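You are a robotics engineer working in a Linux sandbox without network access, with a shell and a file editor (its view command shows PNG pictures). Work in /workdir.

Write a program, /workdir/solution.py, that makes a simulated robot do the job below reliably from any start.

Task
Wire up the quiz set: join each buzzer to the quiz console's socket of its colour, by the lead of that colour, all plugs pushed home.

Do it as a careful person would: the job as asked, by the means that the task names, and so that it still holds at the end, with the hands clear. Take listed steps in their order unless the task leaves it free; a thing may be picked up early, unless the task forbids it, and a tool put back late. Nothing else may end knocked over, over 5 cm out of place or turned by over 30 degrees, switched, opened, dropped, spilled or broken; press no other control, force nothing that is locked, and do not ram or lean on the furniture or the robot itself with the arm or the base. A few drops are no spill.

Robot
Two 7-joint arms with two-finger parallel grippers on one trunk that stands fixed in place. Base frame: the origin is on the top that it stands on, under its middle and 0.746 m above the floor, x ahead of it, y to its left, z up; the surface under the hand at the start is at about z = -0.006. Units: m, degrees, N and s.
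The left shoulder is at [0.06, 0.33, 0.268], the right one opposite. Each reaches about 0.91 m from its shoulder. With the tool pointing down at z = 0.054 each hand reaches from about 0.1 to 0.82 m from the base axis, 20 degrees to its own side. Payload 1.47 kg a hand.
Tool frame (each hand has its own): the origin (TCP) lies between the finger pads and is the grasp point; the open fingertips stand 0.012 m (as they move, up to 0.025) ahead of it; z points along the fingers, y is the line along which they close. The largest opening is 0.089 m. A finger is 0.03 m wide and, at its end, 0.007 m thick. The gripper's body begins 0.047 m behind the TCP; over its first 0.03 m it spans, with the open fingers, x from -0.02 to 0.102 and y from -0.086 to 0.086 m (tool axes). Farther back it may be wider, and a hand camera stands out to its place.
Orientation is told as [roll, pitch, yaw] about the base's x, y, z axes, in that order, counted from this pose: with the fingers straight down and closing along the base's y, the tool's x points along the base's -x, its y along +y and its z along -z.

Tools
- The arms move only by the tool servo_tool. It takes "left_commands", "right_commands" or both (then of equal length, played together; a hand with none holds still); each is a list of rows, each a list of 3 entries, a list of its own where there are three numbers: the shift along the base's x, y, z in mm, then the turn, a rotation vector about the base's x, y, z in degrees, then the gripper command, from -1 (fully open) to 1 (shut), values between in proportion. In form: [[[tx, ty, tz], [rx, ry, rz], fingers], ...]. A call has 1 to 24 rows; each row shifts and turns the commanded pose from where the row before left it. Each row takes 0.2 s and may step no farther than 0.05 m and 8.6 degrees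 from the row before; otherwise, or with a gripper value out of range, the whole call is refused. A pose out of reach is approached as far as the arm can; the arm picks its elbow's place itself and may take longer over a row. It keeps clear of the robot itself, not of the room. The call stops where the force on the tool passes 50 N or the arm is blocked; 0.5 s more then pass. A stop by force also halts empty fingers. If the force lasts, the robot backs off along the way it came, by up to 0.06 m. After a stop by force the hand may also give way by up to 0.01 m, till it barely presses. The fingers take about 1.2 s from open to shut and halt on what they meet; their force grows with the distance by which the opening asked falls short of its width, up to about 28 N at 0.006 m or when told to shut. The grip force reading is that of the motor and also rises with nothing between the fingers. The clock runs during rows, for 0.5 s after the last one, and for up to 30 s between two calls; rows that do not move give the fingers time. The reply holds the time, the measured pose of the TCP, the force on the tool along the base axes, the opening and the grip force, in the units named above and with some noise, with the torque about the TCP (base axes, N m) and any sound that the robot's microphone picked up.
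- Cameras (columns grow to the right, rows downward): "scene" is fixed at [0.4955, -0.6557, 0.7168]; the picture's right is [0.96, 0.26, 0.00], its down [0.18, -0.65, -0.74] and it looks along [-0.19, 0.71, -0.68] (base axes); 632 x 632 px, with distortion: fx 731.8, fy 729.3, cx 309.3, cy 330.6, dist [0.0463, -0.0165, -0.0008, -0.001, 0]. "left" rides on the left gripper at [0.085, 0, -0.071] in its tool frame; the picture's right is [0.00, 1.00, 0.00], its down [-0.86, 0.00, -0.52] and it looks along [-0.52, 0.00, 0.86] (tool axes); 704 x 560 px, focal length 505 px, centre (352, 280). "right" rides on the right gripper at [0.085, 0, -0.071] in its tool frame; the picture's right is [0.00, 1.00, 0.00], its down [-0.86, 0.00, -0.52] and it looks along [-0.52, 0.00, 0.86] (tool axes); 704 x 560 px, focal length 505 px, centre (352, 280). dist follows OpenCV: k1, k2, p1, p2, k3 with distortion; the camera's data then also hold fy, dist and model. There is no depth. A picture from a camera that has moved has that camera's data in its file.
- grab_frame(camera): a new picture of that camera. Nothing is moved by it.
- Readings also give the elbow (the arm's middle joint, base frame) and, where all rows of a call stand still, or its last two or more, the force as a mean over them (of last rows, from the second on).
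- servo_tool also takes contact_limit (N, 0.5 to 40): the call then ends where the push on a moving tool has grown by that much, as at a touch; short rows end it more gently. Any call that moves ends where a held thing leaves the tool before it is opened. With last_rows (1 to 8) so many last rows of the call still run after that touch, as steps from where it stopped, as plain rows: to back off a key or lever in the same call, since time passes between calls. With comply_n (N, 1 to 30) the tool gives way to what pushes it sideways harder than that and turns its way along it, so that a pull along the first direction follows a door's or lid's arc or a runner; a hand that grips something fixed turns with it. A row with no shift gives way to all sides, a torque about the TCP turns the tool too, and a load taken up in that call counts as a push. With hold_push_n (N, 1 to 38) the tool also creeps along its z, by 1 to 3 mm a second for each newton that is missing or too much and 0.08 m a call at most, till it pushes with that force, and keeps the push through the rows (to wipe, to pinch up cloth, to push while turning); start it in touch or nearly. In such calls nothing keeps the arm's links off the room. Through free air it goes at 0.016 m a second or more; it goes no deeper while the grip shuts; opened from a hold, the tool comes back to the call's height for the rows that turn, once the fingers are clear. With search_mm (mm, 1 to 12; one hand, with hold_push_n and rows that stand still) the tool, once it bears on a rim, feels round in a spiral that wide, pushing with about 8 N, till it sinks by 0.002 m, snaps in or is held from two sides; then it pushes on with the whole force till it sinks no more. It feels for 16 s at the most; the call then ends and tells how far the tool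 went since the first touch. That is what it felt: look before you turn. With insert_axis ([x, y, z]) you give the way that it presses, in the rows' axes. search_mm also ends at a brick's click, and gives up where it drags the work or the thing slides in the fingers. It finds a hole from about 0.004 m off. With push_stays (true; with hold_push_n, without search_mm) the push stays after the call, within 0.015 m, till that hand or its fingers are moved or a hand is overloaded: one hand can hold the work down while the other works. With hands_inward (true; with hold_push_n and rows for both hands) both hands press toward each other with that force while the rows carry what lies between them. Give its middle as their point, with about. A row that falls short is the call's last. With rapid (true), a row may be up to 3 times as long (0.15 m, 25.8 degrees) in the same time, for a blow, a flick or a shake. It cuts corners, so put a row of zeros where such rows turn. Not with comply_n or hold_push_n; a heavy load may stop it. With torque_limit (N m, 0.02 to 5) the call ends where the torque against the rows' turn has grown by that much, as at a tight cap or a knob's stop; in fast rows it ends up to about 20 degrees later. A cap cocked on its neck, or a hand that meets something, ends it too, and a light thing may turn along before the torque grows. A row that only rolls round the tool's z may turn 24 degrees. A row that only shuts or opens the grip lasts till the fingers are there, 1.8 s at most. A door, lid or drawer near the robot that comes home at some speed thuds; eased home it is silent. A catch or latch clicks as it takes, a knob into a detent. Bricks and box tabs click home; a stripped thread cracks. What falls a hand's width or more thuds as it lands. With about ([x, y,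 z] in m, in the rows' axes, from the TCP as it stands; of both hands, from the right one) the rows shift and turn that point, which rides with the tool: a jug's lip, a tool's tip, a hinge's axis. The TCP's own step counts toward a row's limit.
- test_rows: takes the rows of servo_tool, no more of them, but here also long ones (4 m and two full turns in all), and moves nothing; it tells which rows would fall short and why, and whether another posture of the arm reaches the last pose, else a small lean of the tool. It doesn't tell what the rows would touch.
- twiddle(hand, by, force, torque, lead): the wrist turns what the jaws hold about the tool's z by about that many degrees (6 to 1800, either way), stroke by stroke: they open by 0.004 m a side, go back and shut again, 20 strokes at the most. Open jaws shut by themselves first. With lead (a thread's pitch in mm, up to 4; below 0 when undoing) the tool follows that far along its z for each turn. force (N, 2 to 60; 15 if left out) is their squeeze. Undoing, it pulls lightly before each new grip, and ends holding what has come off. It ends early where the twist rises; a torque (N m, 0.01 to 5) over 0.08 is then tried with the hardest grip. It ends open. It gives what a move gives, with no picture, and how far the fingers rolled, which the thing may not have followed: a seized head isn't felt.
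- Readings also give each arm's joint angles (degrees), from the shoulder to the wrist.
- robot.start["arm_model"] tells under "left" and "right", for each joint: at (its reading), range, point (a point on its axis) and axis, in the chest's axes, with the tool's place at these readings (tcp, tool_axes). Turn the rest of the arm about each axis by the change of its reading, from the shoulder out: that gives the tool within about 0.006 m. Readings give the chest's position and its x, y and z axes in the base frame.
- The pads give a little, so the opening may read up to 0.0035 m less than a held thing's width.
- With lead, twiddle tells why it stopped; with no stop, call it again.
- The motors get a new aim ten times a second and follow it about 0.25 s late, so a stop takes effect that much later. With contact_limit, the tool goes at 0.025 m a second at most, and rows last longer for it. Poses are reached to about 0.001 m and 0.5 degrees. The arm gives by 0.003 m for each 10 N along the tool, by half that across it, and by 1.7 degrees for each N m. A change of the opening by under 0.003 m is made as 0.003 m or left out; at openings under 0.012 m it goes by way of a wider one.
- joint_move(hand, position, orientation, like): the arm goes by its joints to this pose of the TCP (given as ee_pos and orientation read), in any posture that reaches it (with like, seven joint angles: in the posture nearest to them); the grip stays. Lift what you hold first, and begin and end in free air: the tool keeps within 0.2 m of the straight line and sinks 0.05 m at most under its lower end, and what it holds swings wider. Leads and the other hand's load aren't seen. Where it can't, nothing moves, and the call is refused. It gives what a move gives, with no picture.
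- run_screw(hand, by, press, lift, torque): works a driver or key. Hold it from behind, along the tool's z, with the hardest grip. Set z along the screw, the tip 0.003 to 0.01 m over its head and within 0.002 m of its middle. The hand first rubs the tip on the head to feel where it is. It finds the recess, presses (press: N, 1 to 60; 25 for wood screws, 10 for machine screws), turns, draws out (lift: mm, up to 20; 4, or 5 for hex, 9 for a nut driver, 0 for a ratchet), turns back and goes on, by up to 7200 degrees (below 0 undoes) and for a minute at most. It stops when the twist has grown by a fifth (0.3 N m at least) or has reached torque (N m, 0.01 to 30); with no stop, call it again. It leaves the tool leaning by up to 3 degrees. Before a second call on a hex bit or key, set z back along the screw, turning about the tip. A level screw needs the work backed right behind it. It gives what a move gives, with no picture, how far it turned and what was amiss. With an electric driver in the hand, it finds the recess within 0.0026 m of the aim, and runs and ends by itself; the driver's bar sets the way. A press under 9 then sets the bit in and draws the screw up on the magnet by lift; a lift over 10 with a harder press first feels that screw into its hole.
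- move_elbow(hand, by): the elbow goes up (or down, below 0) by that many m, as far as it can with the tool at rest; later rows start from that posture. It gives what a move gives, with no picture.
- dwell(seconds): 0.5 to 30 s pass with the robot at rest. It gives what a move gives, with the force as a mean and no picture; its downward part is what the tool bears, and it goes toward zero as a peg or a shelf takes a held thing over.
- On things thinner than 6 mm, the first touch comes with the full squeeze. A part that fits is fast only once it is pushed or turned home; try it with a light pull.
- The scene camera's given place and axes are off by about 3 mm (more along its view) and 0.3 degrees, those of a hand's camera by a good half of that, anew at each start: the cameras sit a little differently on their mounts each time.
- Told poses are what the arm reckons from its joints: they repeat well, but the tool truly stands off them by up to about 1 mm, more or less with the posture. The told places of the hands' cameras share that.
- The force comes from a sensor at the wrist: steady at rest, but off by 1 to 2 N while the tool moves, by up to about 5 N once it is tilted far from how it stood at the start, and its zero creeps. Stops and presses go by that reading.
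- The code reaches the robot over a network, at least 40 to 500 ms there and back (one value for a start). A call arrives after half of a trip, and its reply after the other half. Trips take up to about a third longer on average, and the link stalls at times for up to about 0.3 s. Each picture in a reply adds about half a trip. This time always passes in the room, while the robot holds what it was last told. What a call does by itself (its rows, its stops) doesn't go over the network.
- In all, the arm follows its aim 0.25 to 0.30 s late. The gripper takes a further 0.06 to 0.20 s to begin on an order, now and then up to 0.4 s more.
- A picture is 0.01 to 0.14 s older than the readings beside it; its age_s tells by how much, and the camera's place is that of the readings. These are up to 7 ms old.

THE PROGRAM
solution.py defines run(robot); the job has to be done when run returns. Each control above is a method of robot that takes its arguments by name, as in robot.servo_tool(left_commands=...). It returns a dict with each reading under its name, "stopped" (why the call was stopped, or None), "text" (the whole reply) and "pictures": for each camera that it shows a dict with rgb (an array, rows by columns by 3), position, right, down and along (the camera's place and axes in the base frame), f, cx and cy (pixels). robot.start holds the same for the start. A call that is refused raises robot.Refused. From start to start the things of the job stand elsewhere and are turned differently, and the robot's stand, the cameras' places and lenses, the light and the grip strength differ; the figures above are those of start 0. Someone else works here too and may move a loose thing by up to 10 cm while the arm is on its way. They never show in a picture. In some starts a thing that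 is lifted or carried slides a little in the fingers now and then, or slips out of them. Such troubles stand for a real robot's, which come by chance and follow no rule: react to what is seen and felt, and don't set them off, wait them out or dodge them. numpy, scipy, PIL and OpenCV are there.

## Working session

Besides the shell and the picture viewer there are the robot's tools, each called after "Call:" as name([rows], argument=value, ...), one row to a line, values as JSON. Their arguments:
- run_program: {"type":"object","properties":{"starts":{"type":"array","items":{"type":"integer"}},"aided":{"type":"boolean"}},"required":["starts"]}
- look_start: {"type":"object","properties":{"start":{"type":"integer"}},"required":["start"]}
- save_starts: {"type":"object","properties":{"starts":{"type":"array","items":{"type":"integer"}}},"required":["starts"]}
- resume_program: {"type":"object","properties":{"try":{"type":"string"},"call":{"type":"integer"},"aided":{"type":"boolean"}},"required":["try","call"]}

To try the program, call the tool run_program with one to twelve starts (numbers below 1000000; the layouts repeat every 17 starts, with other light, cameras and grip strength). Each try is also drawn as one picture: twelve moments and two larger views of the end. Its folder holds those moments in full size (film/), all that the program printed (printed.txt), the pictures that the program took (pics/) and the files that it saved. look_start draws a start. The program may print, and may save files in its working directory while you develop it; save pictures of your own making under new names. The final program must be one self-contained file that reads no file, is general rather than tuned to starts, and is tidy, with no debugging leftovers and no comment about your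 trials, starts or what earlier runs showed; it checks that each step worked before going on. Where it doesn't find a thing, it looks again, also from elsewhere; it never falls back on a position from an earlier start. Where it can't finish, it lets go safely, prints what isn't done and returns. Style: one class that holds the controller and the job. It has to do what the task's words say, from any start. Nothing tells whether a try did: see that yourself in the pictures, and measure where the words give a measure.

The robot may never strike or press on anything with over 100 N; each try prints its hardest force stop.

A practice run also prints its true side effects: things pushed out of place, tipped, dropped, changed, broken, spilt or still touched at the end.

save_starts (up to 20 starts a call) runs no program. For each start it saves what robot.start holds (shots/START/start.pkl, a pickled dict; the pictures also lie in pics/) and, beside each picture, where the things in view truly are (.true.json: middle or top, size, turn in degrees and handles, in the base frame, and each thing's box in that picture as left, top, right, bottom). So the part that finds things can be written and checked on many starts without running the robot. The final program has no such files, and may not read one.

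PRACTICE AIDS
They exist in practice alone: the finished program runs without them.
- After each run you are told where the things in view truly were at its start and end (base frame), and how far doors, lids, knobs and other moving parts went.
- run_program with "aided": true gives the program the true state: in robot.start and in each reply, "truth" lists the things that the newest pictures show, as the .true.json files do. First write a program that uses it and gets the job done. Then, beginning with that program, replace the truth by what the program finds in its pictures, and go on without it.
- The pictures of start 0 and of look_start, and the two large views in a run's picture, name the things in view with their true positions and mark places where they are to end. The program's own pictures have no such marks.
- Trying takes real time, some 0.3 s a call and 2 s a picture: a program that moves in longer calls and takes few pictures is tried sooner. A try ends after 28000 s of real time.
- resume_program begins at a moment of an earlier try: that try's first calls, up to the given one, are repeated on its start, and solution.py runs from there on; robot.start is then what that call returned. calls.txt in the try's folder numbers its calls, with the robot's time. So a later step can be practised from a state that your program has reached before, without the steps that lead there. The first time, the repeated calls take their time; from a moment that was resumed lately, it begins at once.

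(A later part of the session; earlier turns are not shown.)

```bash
        return placed((-ahead, along, height), self.row.origin + UP * self.table, self.row.yaw)

    def find_row(self):
        """Finds the four buzzers by their buttons, and so the row that the boxes stand in."""
        self.note_domes(make_view(self.state["pictures"][camera]) for camera in ("right", "left", "scene"))
        for pitch, hand in product((20 * DEG, -15 * DEG), HANDS):
            if len(self.domes) < 2:
                pose = self.pose(hand)
                self.move(hand, np.array([*pose[:2], 0.38, *heading(pose[5] + np.pi / 2)[:2] * pitch, pose[5]]))
                self.note_domes([self.picture(hand), self.picture("scene")])
        for beyond, distance in ((0.05, 0.36), (0.3, 0.42), (0.0, 0.28)):
            if 2 <= len(self.domes) < 4:
                spread = [self.along_row(self.dome(colour)) for colour in self.domes]
                ends = [self.row_point(along, -DOME_SETBACK, DOME_HEIGHT) for along in (min(spread) - beyond, max(spread) + beyond)]
                for end in sorted(ends, key=np.linalg.norm):
                    if len(self.domes) < 4:
                        self.note_domes(self.look_at([end], self.row.yaw, distance, 30 * DEG) + [self.picture("scene")])
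        if len(self.domes) < 4:
            raise RuntimeError("not all four buzzers were found")

    def sight_sockets(self, spot, hands=HANDS, distance=0.22, slant=50 * DEG):
        """Looks at the sockets round a spot from two places and works out where they are."""
        aside = 0.045 * heading(self.row.yaw + np.pi / 2)
        for view in self.look_at([spot - aside, spot + aside], self.row.yaw, distance, slant, hands):
            for colour, place, edge in find_discs(view, self.table):
                if abs((place - self.row.origin) @ heading(self.row.yaw)) < 0.06:
                    box = "buzzer" if apart(place, self.dome(colour)) < 0.08 else "console"
                    socket = self.sockets.setdefault((colour, box), Record(
                        colour=colour, box=box, place=place, yaw=self.row.yaw, sightings={}, seen={}, filled=False))
                    if not socket.seen or apart(place, socket.place) < 0.025:
                        self.add_sighting(socket, view, place, edge)
        self.fit_row()

    def add_sighting(self, socket, view, place, edge):
        sightings = socket.sightings.setdefault(view.hand, [])
        sightings[:] = sightings[-2:] + [(view.eye, edge)]
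        if max(np.linalg.norm(eye - view.eye) for eye, _ in sightings) > 0.04:
            centre, yaw, radius, misfit = fit_disc(sightings, place, self.row.yaw)
            if misfit < 0.0007 and 0.85 < radius / DISC_RADIUS < 1.2 and abs(yaw - self.row.yaw) < 30 * DEG:
                socket.place = socket.seen[view.hand] = centre
                socket.yaw, socket.radius = yaw, radius

    def fit_row(self):
        """The console's direction and size, and the table's height, from the sockets measured so far."""
        console = [socket for socket in self.sockets.values() if socket.box == "console" and socket.seen]
        for hand in HANDS:
            places = sorted((socket.seen[hand] for socket in console if hand in socket.seen), key=self.along_row)
            if len(places) == 4:
                self.box_scale = apart(places[0], places[3]) / (3 * SOCKET_PITCH)
                self.console = Record(origin=np.mean(places, axis=0),
                                      yaw=self.row.yaw + wrap(bearing(places[3] - places[0]) - np.pi / 2 - self.row.yaw))
            if heights := [socket.seen[hand][2] for socket in self.sockets.values() if hand in socket.seen]:
                self.seen_table[hand] = np.median(heights) - SOCKET_HEIGHT * self.box_scale
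        for socket in console if self.console else ():
            socket.yaw = self.console.yaw
        if self.seen_table and not self.table_touched:
            self.table = np.mean(list(self.seen_table.values()))

    def find_sockets(self):
        """Measures all eight sockets: between the buzzers first, then at each one and past the row's ends."""
        self.console = None
        stations = np.sort([self.along_row(self.dome(colour)) for colour in COLOURS])
        between = (stations[1:] + stations[:-1]) / 2
        for along in between:
            self.sight_sockets(self.row_point(along, 0, SOCKET_HEIGHT))
        for distance, slant in ((0.19, 56 * DEG), (0.25, 42 * DEG)):
            for colour in COLOURS:
                if not getattr(self.sockets.get((colour, "buzzer")), "seen", None):
                    spot = self.row_point(self.along_row(self.dome(colour)), 0, SOCKET_HEIGHT)
                    self.sight_sockets(spot, HANDS, distance, slant)
            wide = np.diff(stations) > 0.25
            for along in between[wide] if wide.any() else stations[[0, 3]] + [-0.2, 0.2]:
                if not self.console:
                    self.sight_sockets(self.row_point(along, 0, SOCKET_HEIGHT), HANDS, distance + 0.02, slant)
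        self.sockets = {key: socket for key, socket in self.sockets.items() if socket.seen}
        if not self.console:
            raise RuntimeError("the console's sockets were not found")
        self.plug_scale = self.box_scale

    def solids(self):
        """What stands on the table, as (foot, yaw, back and front, half width, bottom and top)."""
        size = self.box_scale
        solids = [(self.console.origin, self.console.yaw, (0, 0.128 * size), 0.106 * size, (0, 0.063 * size)),
                  (np.zeros(3), 0.0, (-0.11, 0.072), 0.035, (0, 0.125)), (np.zeros(3), 0.0, (-0.055, 0.055), 0.055, (0, 0.07))]
        for socket in self.sockets.values():
            if socket.box == "buzzer":
                solids += [(socket.place, socket.yaw, (0, 0.087 * size), 0.043 * size, (0, 0.055 * size)),
                           (socket.place, socket.yaw, (0.008, 0.079 * size), 0.036 * size, (0, 0.082 * size))]
            if socket.filled:
                solids.append((socket.place, socket.yaw, (-0.04 * size, 0), 0.0075 * size, (0.02 * size, 0.036 * size)))
        return [(np.array([*foot[:2], self.table]), *rest) for foot, *rest in solids]

    def collides(self, pose, opening, margin=0.003):
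        """Whether the hand would meet a box or a seated plug on its way down to this pose."""
        points = pose[:3] + hand_points(opening) @ tool_axes(pose).T
        for foot, yaw, (back, front), half, (_, top) in self.solids():
            if apart(foot, pose) < 0.3:
                x, y, z = ((points - foot) @ turn(UP * yaw)).T
                if ((x > back - margin) & (x < front + margin) & (abs(y) < half + margin) & (z < top + margin)).any():
                    return True
        return False

    def read_table(self, view):
        """Adds to a hand's picture what each pixel shows."""
        pose, table = self.pose(view.hand), self.seen_table.get(view.hand, self.table)
        solids = [placed(block(length, (-half, half), heights), [*foot[:2], table], yaw)
                  for foot, yaw, length, half, heights in self.solids()]
        fingers = pose[:3] + hand_blocks(self.state[view.hand + "_grip_width"])[2:] @ tool_axes(pose).T
        view.span = 0.01 * view.focal / np.linalg.norm(at_height(view, view.middle, table) - view.eye)
        view.hidden = covered(view, solids, 2) | covered(view, fingers, 8)
        view.maps = colour_maps(view, view.hidden, view.span)
        view.things = np.max([view.maps[colour] for colour in COLOURS], axis=0) * ~view.hidden
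        view.table = table
        return view

    def note_plugs(self, view):
        """Renews what is known of the loose plugs in a picture's field."""
        self.read_table(view)
        found = []
        for colour in COLOURS:
            plugs = [plug for plug in find_plugs(view, colour, view.table, self.plug_scale)
                     if -0.62 < (plug.front - self.row.origin) @ heading(self.row.yaw) < 0.15]
            found += plugs[:len(self.open_sockets(colour))]
        for plug in found:
            sharpen_plug(plug, self.plug_scale)
            plug.cord, plug.holds = trace_cord(plug, self.plug_scale), {}

        def still_there(plug):
            if any(new.colour == plug.colour and apart(new.front, plug.front) < 0.012 for new in found):
                return False
            ends = project(view, plug_line(plug, self.plug_scale, 0, -0.04))
            return sample(np.float32(view.hidden), ends, outside=1.0).max() > 0

        known = found + [plug for plug in self.plugs if still_there(plug)]
        self.plugs = [plug for colour in COLOURS
                      for plug in [each for each in known if each.colour == colour][:len(self.open_sockets(colour))]]
        return found

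    def open_sockets(self, colour=None):
        return [socket for socket in self.sockets.values() if not socket.filled and colour in (None, socket.colour)]

    def survey(self, thorough):
        """Looks over the table before the row for the plugs that are missing."""
        stations = [(along, 0.13, 0.40, 18) for along in (0.27, 0.0, -0.27)]
        if thorough:
            stations = ([(along, 0.07, 0.27, 35) for along in np.linspace(-0.36, 0.36, 5)]
                        + [(along, 0.33, 0.42, 5) for along in (0.3, 0.0, -0.3)])
        for along, ahead, distance, slant in stations:
            if len(self.plugs) < len(self.open_sockets()):
                for view in self.look_at([self.row_point(along, ahead, 0)], self.row.yaw, distance, slant * DEG):
                    self.note_plugs(view)

    # ------------------------------------------------------------ planning

    def spots_to_hold(self, plug, part):
        """Free places for the fingers on a plug's barrel, or else along its lead: (cost, middle, yaw, opening)."""
        if part not in plug.holds:
            scale, spots = self.plug_scale, []
            if part == "barrel":
                places = [(abs(along + 0.020) * 8, plug_line(plug, scale, along)[0], plug.yaw, BARREL_RADIUS)
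                          for along in (-0.020, -0.0165, -0.024, -0.028)]
            else:
                low = plug.cord * [1, 1, 0] + UP * (plug.view.table + CORD_RADIUS)
                places = [(0.01 * index, low[index - 2:index + 3].mean(axis=0), bearing(low[index - 2] - low[index + 2]), CORD_RADIUS)
                          for index in range(3, len(low) - 3, 2)]
            for cost, middle, yaw, radius in places:
                for slack, aside in ((0.006, 0), (0.003, 0), (0.003, -0.0015), (0.003, 0.0015)):
                    opening = 2 * (max(radius * scale, 0.004) + slack)
                    centre = middle + aside * heading(yaw + np.pi / 2)
                    if clutter(plug, self.plugs, scale, centre, yaw, opening) < 10:
                        spots.append((cost + 0.1 * (slack < 0.004), centre, yaw, opening))
                        break
            plug.holds[part] = sorted(spots, key=lambda spot: spot[0])
        return plug.holds[part]

    def grasps(self, plug, hand, part, backwards=False):
        """The best way for a hand to take a plug or its lead, for each winding of the wrist."""
        for cost, middle, yaw, opening in self.spots_to_hold(plug, part):
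            height = middle[2] - plug.view.table
            for lean in np.array([0, 5, 10, 15] if part == "barrel" else [0, 5, 10]) * DEG:
                tilt = lean * heading(bearing(middle - self.shoulder[hand]) - np.pi / 2)
                pose = np.array([0, 0, 0, *tilt[:2], yaw + np.pi * backwards])
                axes = tool_axes(pose)
                corner = 0.015 * abs(axes[2, 0]) + (opening / 2 + 0.007) * abs(axes[2, 1])
                depth = FINGER_REACH - (height - TIP_CLEARANCE - corner) / np.cos(lean)
                pose[:3] = np.array([*middle[:2], self.table + height]) - depth * axes[:, 2]
                ways = list(self.windings(hand, pose))
                if ways and not self.collides(pose, opening):
                    front = np.array([*plug.front[:2], self.table + BARREL_RADIUS * self.plug_scale])
                    return [Record(plug=plug, hand=hand, part=part, pose=wound, opening=opening, corner=corner,
                                   front=(front - pose[:3]) @ axes * [1, part != "barrel", 1], axis=heading(plug.yaw) @ axes,
                                   cost=cost + extra + 2 * lean + 0.3 * backwards) for wound, extra in ways]
                if ways:
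                    break
        return []

    def aimed(self, grasp, socket, gap, roll):
        """The pose that holds the plug in line with a socket, with its tip that far before it."""
        way, axes = heading(socket.yaw), tool_axes([0, 0, 0, 0, 0, socket.yaw])
        axes = turn(way * roll) @ Rotation.align_vectors(way, axes @ grasp.axis)[0].as_matrix() @ axes
        front = socket.seen.get(grasp.hand, socket.place) - (PIN_LENGTH * self.plug_scale + gap) * way
        pose = pose_of(front - axes @ grasp.front, axes)
        pose[5] = grasp.pose[5] + wrap(pose[5] - grasp.pose[5])
        return pose

    def way_in(self, grasp, socket):
        """The least roll about the plug's axis with which the arm reaches into a socket, and the cost."""
        for roll in np.array([0, -7, 7, -14, 14, -21, 21, -28, 28]) * DEG:
            strain = max(self.strain(grasp.hand, self.aimed(grasp, socket, gap, roll))
                         for gap in (STAND_OFF, -PIN_LENGTH - 0.004))
            if np.isfinite(strain):
                return roll, strain + abs(roll)
        return 0.0, np.inf

    def detour(self, plug, socket):
        """What it costs to bring this plug to this socket: the way, and the loose plugs its lead sweeps over."""
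        cost = apart(plug.front, socket.place)
        for mate, other in product(self.plugs, self.open_sockets(plug.colour)):
            if mate is not plug and mate.colour == plug.colour and other is not socket:
                cost += 0.4 * ((self.along_row(plug.front) > self.along_row(mate.front))
                               != (self.along_row(socket.place) > self.along_row(other.place)))
        low, high = sorted([self.along_row(plug.front), self.along_row(socket.place)])
        return cost + 0.1 * sum(low - 0.02 < self.along_row(each.front) < high + 0.02 for each in self.plugs if each is not plug)

    def plan(self, plugs, hands=HANDS):
        """The best grasp of one of these plugs; its socket is None where the plug must be moved first."""
        options = []
        for plug, hand in product(plugs, hands):
            for grasp, socket in product(self.grasps(plug, hand, "barrel"), self.open_sockets(plug.colour)):
                roll, cost = self.way_in(grasp, socket)
                cost += (grasp.cost + self.detour(plug, socket) + 0.3 * self.setbacks.get((plug.colour, hand), 0)
                         + apart(socket.place, self.shoulder[hand]) + 0.3 * apart(plug.front, self.pose(hand)))
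                if np.isfinite(cost):
                    options.append(Record(**{**vars(grasp), "socket": socket, "roll": roll, "cost": cost}))
        if not options:
            for plug, hand, part, backwards in product(plugs, hands, ("barrel", "cord"), (False, True)):
                for grasp in self.grasps(plug, hand, part, backwards):
                    grasp.socket = None
                    grasp.cost += 0.3 * (part == "cord") + 0.3 * self.setbacks.get((plug.colour, hand), 0)
                    options.append(grasp)
        return min(options, key=lambda option: option.cost, default=None)

    def resting_place(self, grasp):
        """A pose that lays the held plug down in the open, where a hand can take it to a socket."""
        plug, sockets = grasp.plug, self.open_sockets(grasp.plug.colour)
        around = placed(block(np.arange(-0.055, 0.035, 0.004), np.arange(-0.028, 0.029, 0.004), (0,)), np.zeros(3), 0)
        places = []
        for along, ahead, swing in product(np.arange(-0.36, 0.37, 0.03), np.arange(0.07, 0.26, 0.03), (0, -25 * DEG, 25 * DEG)):
            front, yaw = self.row_point(along, ahead, BARREL_RADIUS * self.plug_scale), self.row.yaw + swing
            if apart(front, plug.front) < 0.3:
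                points = placed(around, front, yaw)
                taken = sample(plug.view.things, project(plug.view, points), outside=0.05)
                taken[distance_to_line(points, np.vstack([plug.front + 0.002 * heading(plug.yaw), plug.cord])) < 0.01] = 0
                backward = (plug.front - front) @ heading(plug.yaw)
                cost = (8 * taken.mean() + apart(front, plug.front) + 0.1 * abs(swing)
                        + 0.7 * min(apart(front, socket.place) for socket in sockets)
                        + 4 * max(0.0, 0.05 - backward) * (grasp.part == "cord"))
                places.append((cost, front, yaw))
        for _, front, yaw in sorted(places, key=lambda place: place[0])[:150]:
            spin = turn(UP * wrap(yaw - plug.yaw))
            pose = np.array([*(front + spin @ (grasp.pose[:3] - plug.front))[:2], grasp.pose[2],
                             *(spin @ [*grasp.pose[3:5], 0])[:2], grasp.pose[5] + wrap(yaw - plug.yaw)])
            if np.isfinite(self.strain(grasp.hand, pose)) and not self.collides(pose, 0.03):
                laid = Record(colour=plug.colour, front=front, yaw=yaw, view=Record(table=self.table))
                laid.holds = {"barrel": [(0, plug_line(laid, self.plug_scale, -0.02)[0], yaw, 0.03)]}
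                if any(np.isfinite(self.way_in(again, socket)[1]) for hand in HANDS
                       for again in self.grasps(laid, hand, "barrel") for socket in sockets):
                    return pose
        return grasp.pose

    # ------------------------------------------------------------ handling

    def close_look(self, hand, pose):
        """The plugs seen from straight above a pose."""
        above = np.array([*pose[:2], self.table + 0.135, *pose[3:]])
        self.make_room(hand, above)
        self.opening[hand] = 0.06
        self.travel(hand, above)
        self.tuck_elbow(hand)
        return self.note_plugs(self.picture(hand))

    def lower(self, hand, pose):
        """Comes down gently till the hand touches something near this pose; tells whether it did."""
        if not self.move(hand, shifted(pose, 0.016 * UP), pace=0.025):
            return False
        self.move(hand, shifted(pose, -0.008 * UP), pace=0.002, contact_limit=3)
        return bool(self.state["stopped"])

    def pick(self, grasp):
        """Takes hold as planned; tells whether the right thing is between the fingers."""
        hand = grasp.hand
        self.opening[hand] = grasp.opening
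        if not (self.move(hand, shifted(grasp.pose, 0.07 * UP), rest=2) and self.lower(hand, grasp.pose)):
            return False
        touch = self.pose(hand)[2] + TIP_CLEARANCE - grasp.pose[2]
        if touch > (0.0055 if self.table_touched else 0.008):
            return False
        self.send(hand, [np.array([0, 0, TIP_CLEARANCE, 0, 0, 0])])
        width = self.set_fingers(hand, 0.0)
        usual = 2 * (BARREL_RADIUS if grasp.part == "barrel" else CORD_RADIUS) * self.plug_scale
        if not -0.0035 < width - usual < 0.002:
            return False
        if grasp.part == "barrel" and not grasp.corner:
            if not self.table_touched or touch < 0.001:
                self.table, self.table_touched = self.table + touch, True
        grasp.pose = self.pose(hand)
        grasp.width = width
        return True

    def holding(self, grasp):
        return self.state[grasp.hand + "_grip_width"] > 0.6 * grasp.width

    def let_go(self, hand, opening=0.028):
        """Opens the fingers a little and draws them away."""
        self.set_fingers(hand, max(opening, self.opening[hand]))
        pose = self.pose(hand)
        clear = shifted(pose, -0.03 * tool_axes(pose)[:, 2])
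        self.move(hand, clear, shifted(clear, UP * max(0.0, self.table + TRAVEL_HEIGHT - clear[2])), pace=0.03)

    def lay_down(self, grasp):
        """Puts what is held where it is easier to take."""
        hand, pose = grasp.hand, self.resting_place(grasp)
        self.make_room(hand, pose)
        if grasp.part == "cord":
            back = shifted(self.pose(hand), 0.012 * UP - 0.03 * heading(grasp.plug.yaw))
            if np.isfinite(self.strain(hand, back)) and not self.collides(back, 0.01):
                self.move(hand, back, pace=0.005, contact_limit=8)
        self.travel(hand, shifted(pose, 0.03 * UP), pace=0.02)
        self.lower(hand, pose)
        self.let_go(hand, grasp.opening)

    def check_grip(self, grasp):
        """Measures how the plug sits in the fingers; tells whether it is fit to be pushed in."""
        view, pose = self.picture(grasp.hand), self.pose(grasp.hand)
        axes = tool_axes(pose)
        match = edge_match(view, self.plug_scale, 1.2, without=("flank",))

        def score(rows):
            ways = np.stack([-np.cos(rows[:, 3]), 0 * rows[:, 3], np.sin(rows[:, 3])], axis=1)
            return match(pose[:3] + rows[:, :3] @ axes.T, ways @ axes.T)

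        start = [*grasp.front, np.arcsin(grasp.axis[2])]
        fit, quality = climb(score, start, [0.001, 0.001, 0.001, 1 * DEG], rounds=6)
        grasp.fit = fit, quality
        grasp.front[1] = fit[1]
        return True

    def push_in(self, grasp):
        """Pushes the plug home; tells how deep its pin went and whether it snapped in."""
        hand, socket = grasp.hand, grasp.socket
        way, mouth = heading(socket.yaw), self.aimed(grasp, socket, 0.0, grasp.roll)
        self.settle(hand, shifted(mouth, -0.005 * way))
        snapped = False
        for force, options in ((22, {"search_mm": 5}), (36, {})):
            self.send(hand, [np.zeros(6)] * 8, hold_push_n=force, insert_axis=way.tolist(), **options)
            depth = (self.pose(hand) - mouth)[:3] @ way
            snapped = "snap" in str(self.state.get("heard"))
            if snapped or depth < 0.006 or not self.holding(grasp):
                break
        return depth, snapped

    def plug_in(self, grasp):
        """Carries a held plug to its socket and pushes it home; tells whether it is in."""
        hand, socket = grasp.hand, grasp.socket
        arrived = self.travel(hand, self.aimed(grasp, socket, STAND_OFF, grasp.roll), pace=0.025)
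        for _ in range(2):
            if not (arrived and self.holding(grasp) and self.check_grip(grasp)):
                break
            depth, snapped = self.push_in(grasp)
            if snapped or depth > 0.012:
                socket.filled = True
                self.let_go(hand)
                return True
            arrived = self.move(hand, self.aimed(grasp, socket, STAND_OFF, grasp.roll), pace=0.01, rest=1)
        if self.holding(grasp):
            self.lay_down(grasp)
        else:
            self.let_go(hand)
        return False

    def step(self, grasp):
        """Looks again at the chosen plug and, if the plan still stands, carries it out."""
        hand, colour = grasp.hand, grasp.plug.colour
        if grasp.socket and hand not in grasp.socket.seen:
            self.sight_sockets(grasp.socket.place, [hand])
        near = [plug for plug in self.close_look(hand, grasp.pose)
                if plug.colour == colour and apart(plug.front, grasp.plug.front) < 0.012]
        fresh = self.plan(near, [hand])
        if (not fresh or apart(fresh.pose, grasp.pose) > 0.03 or abs(fresh.pose[5] - grasp.pose[5]) > 40 * DEG
                or (grasp.socket and not fresh.socket)):
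            self.setbacks[colour, hand] = self.setbacks.get((colour, hand), 0) + 0.3
            return
        self.make_room(hand, fresh.pose, *([fresh.socket.place] if fresh.socket else []))
        done = False
        if not self.pick(fresh):
            self.let_go(hand, fresh.opening)
        elif fresh.socket:
            done = self.plug_in(fresh)
        else:
            self.lay_down(fresh)
        self.plugs = [plug for plug in self.plugs if plug is not fresh.plug]
        if not done:
            self.setbacks[colour, hand] = self.setbacks.get((colour, hand), 0) + 1
            self.close_look(hand, self.pose(hand))

    def wire_up(self):
        blind = 0
        for _ in range(40):
            if not self.open_sockets():
                return
            grasp = self.plan(self.plugs)
            if len(self.plugs) < len(self.open_sockets()) and not (grasp and grasp.socket):
                self.survey(thorough=blind > 0)
                grasp = self.plan(self.plugs)
            if grasp:
                blind = 0
                self.step(grasp)
            elif (blind := blind + 1) > 3:
                return
            else:
                self.plugs = []

    def run(self):
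        try:
            self.find_row()
            self.find_sockets()
            self.wire_up()
        except (RuntimeError, self.robot.Refused) as trouble:
            print("Stopped early:", trouble)
        missing = [f"{colour} {box}" for colour, box in product(COLOURS, ("buzzer", "console"))
                   if not getattr(self.sockets.get((colour, box)), "filled", False)]
        print("Not plugged in: " + ", ".join(missing) if missing else "All eight plugs are home.")


def run(robot):
    QuizWiring(robot).run()
EOF
python3 - <<'EOF'
s=open('src/a_head.py').read()
s=s.replace('''
# Usual sizes''','''CAMERA_PLACE = np.array([0.085, 0.0, -0.071])
CAMERA_SLANT = 31.1 * DEG   # of its view against the fingers

# Usual sizes''')
s=s.replace('''CORD_RADIUS = 0.0023
''','''CORD_RADIUS = 0.0023

TRAVEL_HEIGHT = 0.12        # of the TCP over the table: the fingers clear the buttons
TIP_CLEARANCE = 0.0007      # of the fingertips over the table as they close
STAND_OFF = 0.02            # from a pin to its socket while the grip is checked
''')
s=s.replace('''    return Record(rgb=rgb.astype(np.float32), eye=np.array(picture["position"], float), matrix=lens @ axes)''','''    return Record(rgb=rgb.astype(np.float32), eye=np.array(picture["position"], float), matrix=lens @ axes,
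                  focal=lens[0, 0], middle=lens[:2, 2])''')
open('src/a_head.py','w').write(s)
EOF
cat > src/z_dev.py <<'EOF'


# ======================= development only =======================
import pickle, time, traceback, os
np.set_printoptions(precision=1, suppress=True, linewidth=200)


def _mm(x):
    return np.round(np.asarray(x, float) * 1000, 1)


def _pose(p):
    return f"{_mm(p[:3])}{np.round(p[3:] / DEG).astype(int)}"


class Dev(QuizWiring):
    n = 0
    truth = None

    def log(self, *a):
        print(f"[{self.state['time_s']:.0f}s/{time.time() - self.t0:.0f}r]", *a, flush=True)

    def picture(self, camera):
        reply = self.robot.grab_frame(camera=camera)
        self.truth = reply.get("truth")
        view = make_view(reply["pictures"][camera])
        view.hand = camera
        self.n += 1
        self.last_picture = reply["pictures"][camera]
        return view

    def dump(self, kind, **more):
        pic = {k: v for k, v in self.last_picture.items() if k != "rgb"}
        pic["jpg"] = cv2.imencode(".png", self.last_picture["rgb"])[1]
        state = {k: v for k, v in self.state.items() if k not in ("pictures", "text")}
        pickle.dump(dict(picture=pic, truth=self.truth, state=state, table=self.table, seen_table=dict(self.seen_table),
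                         scale=self.plug_scale, **more), open(f"{kind}_{self.n:03d}.pkl", "wb"))

    def true_plug(self, colour, front):
        best = None
        for t in self.truth or ():
            if t["name"] == colour + " plug":
                yaw, pitch = (t["yaw"] + 90) * DEG, (t["tilt"] - 90) * DEG
                axis = heading(yaw) * np.cos(pitch) + UP * np.sin(pitch)
                f = np.array(t["centre"]) + 0.005 * axis
                if best is None or np.linalg.norm(f - front) < np.linalg.norm(best[0] - front):
                    best = f, yaw, t
        return best

    def send(self, hand, steps, **options):
        ok = super().send(hand, steps, **options)
        s = self.state
        if (s["stopped"] and "contact_limit" not in options) or s.get("heard") or "hold_push_n" in options:
            self.log("  send", hand, {k: v for k, v in options.items() if k != "insert_axis"}, str(s["stopped"])[:110], "heard", s.get("heard"),
                     "F", s.get(hand + "_mean force"), s.get(f"the {hand} tool went since the first touch"), "w", s[hand + "_grip_width"])
        return ok

    def move(self, hand, *goals, **options):
        ok = super().move(hand, *goals, **options)
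        if not ok and "contact_limit" not in options:
            self.log("  MISSED", hand, _pose(goals[-1]), "at", _pose(self.pose(hand)), self.state[hand + "_joint angles"],
                     [l for l in self.state["text"].splitlines() if "short" in l][:1])
        return ok

    def tuck_elbow(self, hand):
        before = self.state[hand + "_elbow"]
        super().tuck_elbow(hand)
        if before != self.state[hand + "_elbow"]:
            self.log("  elbow", hand, before, self.state[hand + "_elbow"])

    def find_sockets(self):
        super().find_sockets()
        self.log("sockets: scale %.3f table %s" % (self.box_scale, {h: _mm(z) for h, z in self.seen_table.items()}), "row yaw %.1f" % (self.row.yaw / DEG))
        for k, s in self.sockets.items():
            print("    ", k, {h[0]: _mm(p).tolist() for h, p in s.seen.items()}, "yaw %.1f r %.2f" % (s.yaw / DEG, s.radius * 1000))

    def note_plugs(self, view):
        found = super().note_plugs(view)
        out = []
        for p in found:
            t = self.true_plug(p.colour, p.front)
            out.append(f"{p.colour[0]}({p.front[0]:.3f},{p.front[1]:.3f};{wrap(p.yaw) / DEG:.0f}|{p.sureness:.1f})"
                       + (f"e{_mm((p.front - t[0]) @ turn(UP * t[1]))[:2]}{wrap(p.yaw - t[1]) / DEG:.0f}" if t else ""))
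        self.log(f" look#{self.n}", view.hand[0], *out)
        self.dump("table", hand=view.hand, solids=self.solids(), pose=self.pose(view.hand),
                  found=[(p.colour, p.front, p.yaw, p.cord) for p in found])
        return found

    def step(self, g):
        self.log("STEP", g.hand, g.plug.colour, g.part, _pose(g.pose), "->", g.socket and (g.socket.box, round(g.roll / DEG)), "open %.0f cost %.2f" % (g.opening * 1000, g.cost))
        super().step(g)

    def pick(self, g):
        table = self.table
        ok = super().pick(g)
        self.log("  pick", "ok" if ok else "FAILED", g.part, _pose(self.pose(g.hand)), "w", self.state[g.hand + "_grip_width"], self.state[g.hand + "_grip_force"], "table", _mm(table), _mm(self.table))
        return ok

    def check_grip(self, g):
        prior = g.front.copy(), g.axis.copy()
        ok = super().check_grip(g)
        pose = self.pose(g.hand)
        axes = tool_axes(pose)
        t = self.true_plug(g.plug.colour, pose[:3] + axes @ g.front)
        self.log(f"  grip#{self.n}", ok, "prior", _mm(prior[0]), "%.1f" % (np.arcsin(prior[1][2]) / DEG), "fit", _mm(g.fit[0][:3]), "%.1f q%.2f" % (g.fit[0][3] / DEG, g.fit[1]),
                 *(("true", _mm((t[0] - pose[:3]) @ axes), t[2]["tilt"], t[2]["size"][2]) if t else ()))
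        self.dump("grip", hand=g.hand, pose=pose, prior=prior, colour=g.plug.colour, width=g.width, socket=(g.socket.seen.get(g.hand), g.socket.yaw))
        return ok

    def push_in(self, g):
        out = super().push_in(g)
        mouth = self.aimed(g, g.socket, 0.0, g.roll)
        self.log("  push", "off", _mm((self.pose(g.hand) - mouth)[:3] @ turn(UP * g.socket.yaw)), out[1:])
        return out

    def lay_down(self, g):
        super().lay_down(g)
        self.log("  LAID", _pose(self.pose(g.hand)))


def run(robot):
    job = Dev(robot)
    job.t0 = time.time()
    try:
        job.run()
    except Exception:
        traceback.print_exc()
        print(traceback.format_exc())
    job.log("END")
EOF
cat > build.sh <<'EOF'
#!/bin/bash
cd /workdir
cat src/a_head.py src/b_plugs.py src/c_job.py > solution.py
[ "$1" = final ] || cat src/z_dev.py >> solution.py
python3 -c "import ast;ast.parse(open('solution.py').read())" && wc -l solution.py
EOF
chmod +x build.sh; ./build.sh dev
```

```text
1211 solution.py
```

Call:
run_program(starts=[10], aided=true)

```text
start 10: the program ran to its end; ended at 61 s after 37 calls; force stops 0; side effects: quiz blue lead a is still touched; picture: runs/006_start10/film.png
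truly, at the start (base frame, m): yellow lead middle [0.253, 0.359, -0.003]; yellow plug middle [0.334, 0.293, 0.002], turned -93.0 degrees; yellow plug middle [0.425, 0.402, 0.002], turned -90.0 degrees; red lead middle [0.263, 0.12, -0.003]; red plug middle [0.344, 0.007, 0.002], turned -130.0 degrees; red plug middle [0.411, 0.108, 0.002], turned -104.0 degrees; blue lead middle [0.242, -0.153, -0.002]; blue plug middle [0.35, -0.071, 0.002], turned -64.0 degrees; blue plug middle [0.376, -0.142, 0.002], turned -70.0 degrees; green lead middle [0.253, -0.223, -0.003]; green plug middle [0.399, -0.202, 0.002], turned -122.0 degrees; green plug middle [0.352, -0.319, 0.002], turned -120.0 degrees
truly, at the end (base frame, m): yellow lead middle [0.253, 0.359, -0.003]; yellow plug middle [0.334, 0.293, 0.002], turned -93.0 degrees; yellow plug middle [0.425, 0.402, 0.002], turned -90.0 degrees; red lead middle [0.263, 0.12, -0.003]; red plug middle [0.344, 0.007, 0.002], turned -130.0 degrees; red plug middle [0.411, 0.108, 0.002], turned -104.0 degrees; blue lead middle [0.242, -0.153, -0.002]; blue plug middle [0.35, -0.071, 0.002], turned -64.0 degrees; blue plug middle [0.376, -0.142, 0.002], turned -70.0 degrees; green lead middle [0.253, -0.223, -0.003]; green plug middle [0.399, -0.202, 0.002], turned -122.0 degrees; green plug middle [0.352, -0.319, 0.002], turned -120.0 degrees
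292;-3|1.8)e[ 1.2 -1.2]-0
[39s/28r]  look#8 r r(0.415,0.106;-14|1.8)e[-0.2 -1.1]0 r(0.348,0.004;-38|1.8)e[0.4 0.1]2 g(0.403,-0.205;-33|1.8)e[-0.1 -0.8]-1 b(0.381,-0.141;21|1.7)e[ 0.  -0.6]1 b(0.354,-0.070;26|1.7)e[-0.7 -0.7]-0
[44s/31r]   elbow right [-0.0489, -0.4569, 0.514] [-0.0601, -0.4338, 0.5199]
[44s/32r]  look#9 r g(0.402,-0.206;-34|1.8)e[ 0.1 -2. ]-2 g(0.356,-0.322;-30|1.8)e[ 0.5 -0.7]0 b(0.354,-0.070;27|1.8)e[-0.4 -0.7]1 b(0.381,-0.141;20|1.8)e[ 0.5 -0.8]-0
[44s/32r] STEP right blue barrel [336.4 -78.6  21.3][  0   0 387] -> ('console', 0) open 26 cost 0.69
[52s/38r]  look#12 r r(0.347,0.003;-39|1.8)e[-0.1 -1. ]1 g(0.402,-0.205;-33|1.8)e[-0.7 -0.9]-1 b(0.380,-0.140;21|1.8)e[-0.6  0.1]1 b(0.353,-0.070;26|1.8)e[-1.4 -0.4]-0
[61s/44r]   pick ok barrel [335.6 -78.1  20.6][  0   0 386] w 0.014 28.2 table -4.3 -5.3
Traceback (most recent call last):
  File "solution.py", line 1207, in run
    job.run()
    ~~~~~~~^^
  File "solution.py", line 1073, in run
    self.wire_up()
    ~~~~~~~~~~~~^^
  File "solution.py", line 1063, in wire_up
    self.step(grasp)
    ~~~~~~~~~^^^^^^^
  File "solution.py", line 1173, in step
    super().step(g)
    ~~~~~~~~~~~~^^^
  File "solution.py", line 1044, in step
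    done = self.plug_in(fresh)
  File "solution.py", line 1011, in plug_in
    arrived = self.travel(hand, self.aimed(grasp, socket, STAND_OFF, grasp.roll), pace=0.025)
  File "solution.py", line 553, in travel
    stops = [shifted(start, UP * rise)] * (rise > 0.006) + [shifted(goal, UP * fall)] * (fall > 0.006)
            ~~~~~~~~~~~~~~~~~~~~~~~~~~~~^~~~~~~~~~~~~~~~
TypeError: can't multiply sequence by non-int of type 'numpy.bool'
Traceback (most recent call last):
  File "solution.py", line 1207, in run
    job.run()
    ~~~~~~~^^
  File "solution.py", line 1073, in run
    self.wire_up()
    ~~~~~~~~~~~~^^
  File "solution.py", line 1063, in wire_up
    self.step(grasp)
    ~~~~~~~~~^^^^^^^
  File "solution.py", line 1173, in step
    super().step(g)
    ~~~~~~~~~~~~^^^
  File "solution.py", line 1044, in step
    done = self.plug_in(fresh)
  File "solution.py", line 1011, in plug_in
    arrived = self.travel(hand, self.aimed(grasp, socket, STAND_OFF, grasp.roll), pace=0.025)
  File "solution.py", line 553, in travel
    stops = [shifted(start, UP * rise)] * (rise > 0.006) + [shifted(goal, UP * fall)] * (fall > 0.006)
            ~~~~~~~~~~~~~~~~~~~~~~~~~~~~^~~~~~~~~~~~~~~~
TypeError: can't multiply sequence by non-int of type 'numpy.bool'

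[61s/44r] END
```

```bash
cd /workdir && cat build.sh && wc -l src/*.py && cat src/a_head.py
```

```text
#!/bin/bash
cd /workdir
cat src/a_head.py src/b_plugs.py src/c_job.py > solution.py
[ "$1" = final ] || cat src/z_dev.py >> solution.py
python3 -c "import ast;ast.parse(open('solution.py').read())" && wc -l solution.py
  249 src/a_head.py
  195 src/b_plugs.py
  638 src/c_job.py
  129 src/z_dev.py
 1211 total
"""Wires up a quiz set: each buzzer to the console's socket of its colour.

Lengths are in metres and angles in radians unless a name says otherwise.
A hand's pose is [x, y, z, tilt about x, tilt about y, yaw]; its yaw is not
wrapped, so that it also tells how far the wrist is wound.
"""
from itertools import product
from types import SimpleNamespace as Record

import cv2
import numpy as np
from scipy.optimize import least_squares, minimize
from scipy.spatial.transform import Rotation

HANDS = ("left", "right")
COLOURS = ("red", "yellow", "green", "blue")
DEG = np.pi / 180
UP = np.array([0.0, 0.0, 1.0])
TOOL_DOWN = np.diag([-1.0, 1.0, -1.0])

# The gripper.
FULL_OPENING = 0.0887
FINGER_REACH = 0.0249       # from the TCP to the tips of nearly shut fingers
FINGER_PROFILE = (((0.0, 0.007), (0.018, 0.007)), ((0.018, 0.013), (0.038, 0.013)),      # (from the tip,
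                  ((0.036, 0.020), (0.058, 0.038)), ((0.058, 0.038), (0.085, 0.044)))    # thickness)
CAMERA_PLACE = np.array([0.085, 0.0, -0.071])
CAMERA_SLANT = 31.1 * DEG   # of its view against the fingers

# Usual sizes of the things; they are scaled by what is measured.
SOCKET_HEIGHT = 0.028
SOCKET_PITCH = 0.0471
DISC_RADIUS = 0.0133
DOME_HEIGHT = 0.066
DOME_SETBACK = 0.043
PIN_LENGTH, PIN_RADIUS = 0.0277, 0.00305
BARREL_LENGTH, BARREL_RADIUS = 0.028, 0.00705
BOOT_LENGTH, BOOT_RADII = 0.010, (0.00365, 0.0028)
CORD_RADIUS = 0.0023

TRAVEL_HEIGHT = 0.12        # of the TCP over the table: the fingers clear the buttons
TIP_CLEARANCE = 0.0007      # of the fingertips over the table as they close
STAND_OFF = 0.02            # from a pin to its socket while the grip is checked


# ---------------------------------------------------------------- geometry

def unit(vector):
    return vector / np.linalg.norm(vector, axis=-1, keepdims=True)


def heading(yaw):
    return np.array([np.cos(yaw), np.sin(yaw), 0.0])


def bearing(vector):
    return np.arctan2(vector[1], vector[0])


def wrap(angle):
    return (angle + np.pi) % (2 * np.pi) - np.pi


def apart(a, b):
    """The distance between two points as seen from above."""
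    return np.linalg.norm(np.asarray(a)[..., :2] - np.asarray(b)[..., :2], axis=-1)


def turn(rotation_vector):
    return Rotation.from_rotvec(rotation_vector).as_matrix()


def tool_axes(pose):
    return turn([pose[3], pose[4], 0.0]) @ turn(UP * pose[5]) @ TOOL_DOWN


def pose_of(position, axes):
    normal = np.cross(UP, -axes[:, 2])
    tilt = normal / np.sinc(np.arccos(np.clip(-axes[2, 2], -1, 1)) / np.pi)
    return np.array([*position, *tilt[:2], bearing(-(turn(-tilt) @ axes)[:, 0])])


def shifted(pose, shift):
    return pose + np.concatenate([shift, np.zeros(3)])


def block(xs, ys, zs):
    return np.array(list(product(xs, ys, zs)))


def placed(points, origin, yaw):
    """Points that are given along, across and above a heading, in the base frame."""
    return origin + np.asarray(points) @ turn(UP * yaw).T


def distance_to_line(points, corners):
    """How far each point lies from a chain of straight pieces, as seen from above."""
    starts, steps = corners[:-1, :2], np.diff(corners[:, :2], axis=0)
    offsets = points[:, None, :2] - starts
    shares = np.clip((offsets * steps).sum(axis=2) / (steps ** 2).sum(axis=1), 0, 1)
    return np.linalg.norm(offsets - shares[..., None] * steps, axis=2).min(axis=1)


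def hand_blocks(opening):
    """The gripper and its camera as convex blocks in the tool frame."""
    half = opening / 2
    tip = FINGER_REACH - 0.013 * (opening / FULL_OPENING) ** 3
    sections = [[((-0.021, 0.021), (-0.045, 0.045), -0.047), ((-0.038, 0.038), (-0.055, 0.055), -0.120)],
                [((0.066, 0.104), (-0.022, 0.022), -0.046), ((0.066, 0.104), (-0.022, 0.022), -0.095)]]
    for side, (lower, upper) in product((-1, 1), FINGER_PROFILE):
        sections.append([((-0.015, 0.015), (side * half, side * (half + thickness)), tip - back)
                         for back, thickness in (lower, upper)])
    return np.array([np.vstack([block(xs, ys, (z,)) for xs, ys, z in pair]) for pair in sections])


def hand_points(opening):
    """Points all over the gripper, in the tool frame."""
    shares = np.array([(1 - share, share) for share in np.linspace(0, 1, 5)])
    weights = np.einsum("ai,bj,ck->abcijk", shares, shares, shares).reshape(-1, 8)
    return (weights @ hand_blocks(opening)).reshape(-1, 3)


# ---------------------------------------------------------------- pictures

def make_view(picture):
    """A picture as an ideal pinhole camera would have taken it."""
    lens = np.array([[picture["f"], 0, picture["cx"]],
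                     [0, picture.get("fy", picture["f"]), picture["cy"]], [0, 0, 1.0]])
    rgb = np.ascontiguousarray(picture["rgb"][..., :3])
    if picture.get("dist") is not None:
        rgb = cv2.undistort(rgb, lens, np.array(picture["dist"], float))
    axes = np.array([picture[name] for name in ("right", "down", "along")], float)
    return Record(rgb=rgb.astype(np.float32), eye=np.array(picture["position"], float), matrix=lens @ axes,
                  focal=lens[0, 0], middle=lens[:2, 2])


def project(view, points):
    image = (points - view.eye) @ view.matrix.T
    return image[..., :2] / np.maximum(image[..., 2:], 1e-3)


def rays(view, pixels):
    return unit(np.insert(np.asarray(pixels, float), 2, 1.0, axis=-1) @ np.linalg.inv(view.matrix).T)


def meet_plane(eye, directions, point, normal):
    return eye + directions * ((point - eye) @ normal / (directions @ normal))[..., None]


def at_height(view, pixels, height):
    return meet_plane(view.eye, rays(view, pixels), UP * height, UP)


def sample(image, pixels, outside=0.0):
    """The image's values at these pixels, interpolated."""
    flat = np.asarray(pixels, np.float32).reshape(-1, 2)
    grid = np.resize(flat, (-(-len(flat) // 1024), 1024, 2)) if len(flat) > 1024 else flat[None]
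    values = cv2.remap(image, grid, None, cv2.INTER_LINEAR, borderValue=(outside,) * 4)
    return values.reshape(-1, *image.shape[2:])[:len(flat)].reshape(np.shape(pixels)[:-1] + image.shape[2:])


def ramp(values, low, high):
    return np.clip((values - low) / (high - low), 0, 1).astype(np.float32)


def strength(rgb, colour):
    """How much of a colour there is; about nought on black and grey."""
    weights = {"red": (1, -1.4, 0), "yellow": (0, 1, -1), "green": (-1, 1, 0), "blue": (-1, 0, 1)}
    return rgb @ np.float32(weights[colour])


def colour_name(rgb):
    red, green, blue = rgb
    if red < max(green, blue):
        return "green" if green > blue else "blue"
    return "yellow" if green - blue > 0.46 * (red - min(green, blue)) else "red"


def ellipse_points(ellipse, scale, count=72):
    """Points round a centre, on an OpenCV ellipse that is enlarged by each scale."""
    centre, size, degrees = ellipse
    angles = np.arange(count) * 2 * np.pi / count
    ring = np.stack([np.cos(angles), np.sin(angles)], 1) * size / 2 @ turn(UP * degrees * DEG)[:2, :2].T
    return np.array(centre) + np.multiply.outer(scale, ring)


def round_patches(view, colour):
    """Ellipses of one colour on a dark ground."""
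    level = cv2.GaussianBlur(strength(view.rgb, colour), (0, 0), 1.0)
    found = []
    for threshold in np.geomspace(7, 170, 16):
        for outline in cv2.findContours(np.uint8(level > threshold), cv2.RETR_LIST, cv2.CHAIN_APPROX_NONE)[0]:
            if not 50 < len(outline) < 800 or cv2.contourArea(outline, True) > -150:
                continue
            ellipse = centre, size, degrees = cv2.fitEllipse(outline)
            if min(size) < 0.25 * max(size):
                continue
            local = (outline[:, 0] - np.array(centre)) @ turn(UP * degrees * DEG)[:2, :2]
            misfit = np.std(np.linalg.norm(2 * local / size, axis=1))
            if misfit > 0.05:
                continue
            inside, outside = sample(level, ellipse_points(ellipse, np.array([0.7, 1.3])))
            tint = np.median(sample(view.rgb, ellipse_points(ellipse, 0.7)), axis=0)
            if colour_name(tint) == colour and np.percentile(outside, 60) < 0.45 * np.median(inside) < 1.4 * threshold:
                middle = np.median(sample(view.rgb, ellipse_points(ellipse, 0.08)), axis=0)
                found.append(Record(ellipse=ellipse, misfit=misfit, level=level, centre=np.array(centre),
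                                    hollow=strength(middle, colour) < 0.5 * np.median(inside)
                                    and middle.max() < tint.max()))
    patches = []
    for patch in sorted(found, key=lambda each: each.misfit):
        if all(apart(patch.centre, other.centre) > min(other.ellipse[1]) / 2 for other in patches):
            patches.append(patch)
    return patches


def find_domes(view, table):
    """The buzzers' buttons in a picture, as (colour, place)."""
    for colour in COLOURS:
        for patch in round_patches(view, colour):
            rim = at_height(view, ellipse_points(patch.ellipse, 1.0), table + DOME_HEIGHT)
            width, length = sorted(cv2.fitEllipse(np.float32(rim[:, :2] * 1000))[1])
            if 50 < width < 80 and length < 1.5 * width:
                yield colour, rim.mean(axis=0)


def find_discs(view, table):
    """The sockets in a picture, as (colour, rough place, rays to the edge of the coloured disc)."""
    for colour in COLOURS:
        for patch in round_patches(view, colour):
            place = at_height(view, patch.centre, table + SOCKET_HEIGHT)
            rim = rays(view, ellipse_points(patch.ellipse, 1.0))
            radius = np.linalg.norm(rim - rim.mean(axis=0), axis=1).max() * np.linalg.norm(place - view.eye)
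            if not patch.hollow or not 0.75 < radius / DISC_RADIUS < 1.35:
                continue
            spokes = ellipse_points(patch.ellipse, np.linspace(0.8, 1.2, 41))
            profile = sample(patch.level, spokes)
            fall = np.maximum(profile[:-1] - profile[1:], 0) ** 3 + 1e-9
            edge = ((spokes[:-1] + spokes[1:]) / 2 * fall[..., None]).sum(axis=0) / fall.sum(axis=0)[:, None]
            yield colour, place, rays(view, edge)


def fit_disc(sightings, place, yaw):
    """An upright disc through the edges seen from several places: centre, yaw, radius, misfit."""
    def misses(guess):
        edges = [meet_plane(eye, edge, guess[:3], heading(guess[3])) for eye, edge in sightings]
        return np.linalg.norm(np.vstack(edges) - guess[:3], axis=1) - guess[4]

    fit = least_squares(misses, [*place, yaw, DISC_RADIUS], loss="soft_l1", f_scale=2e-4,
                        x_scale=[1e-3, 1e-3, 1e-3, 0.05, 1e-3])
    return fit.x[:3], fit.x[3], fit.x[4], np.median(np.abs(fit.fun))
```

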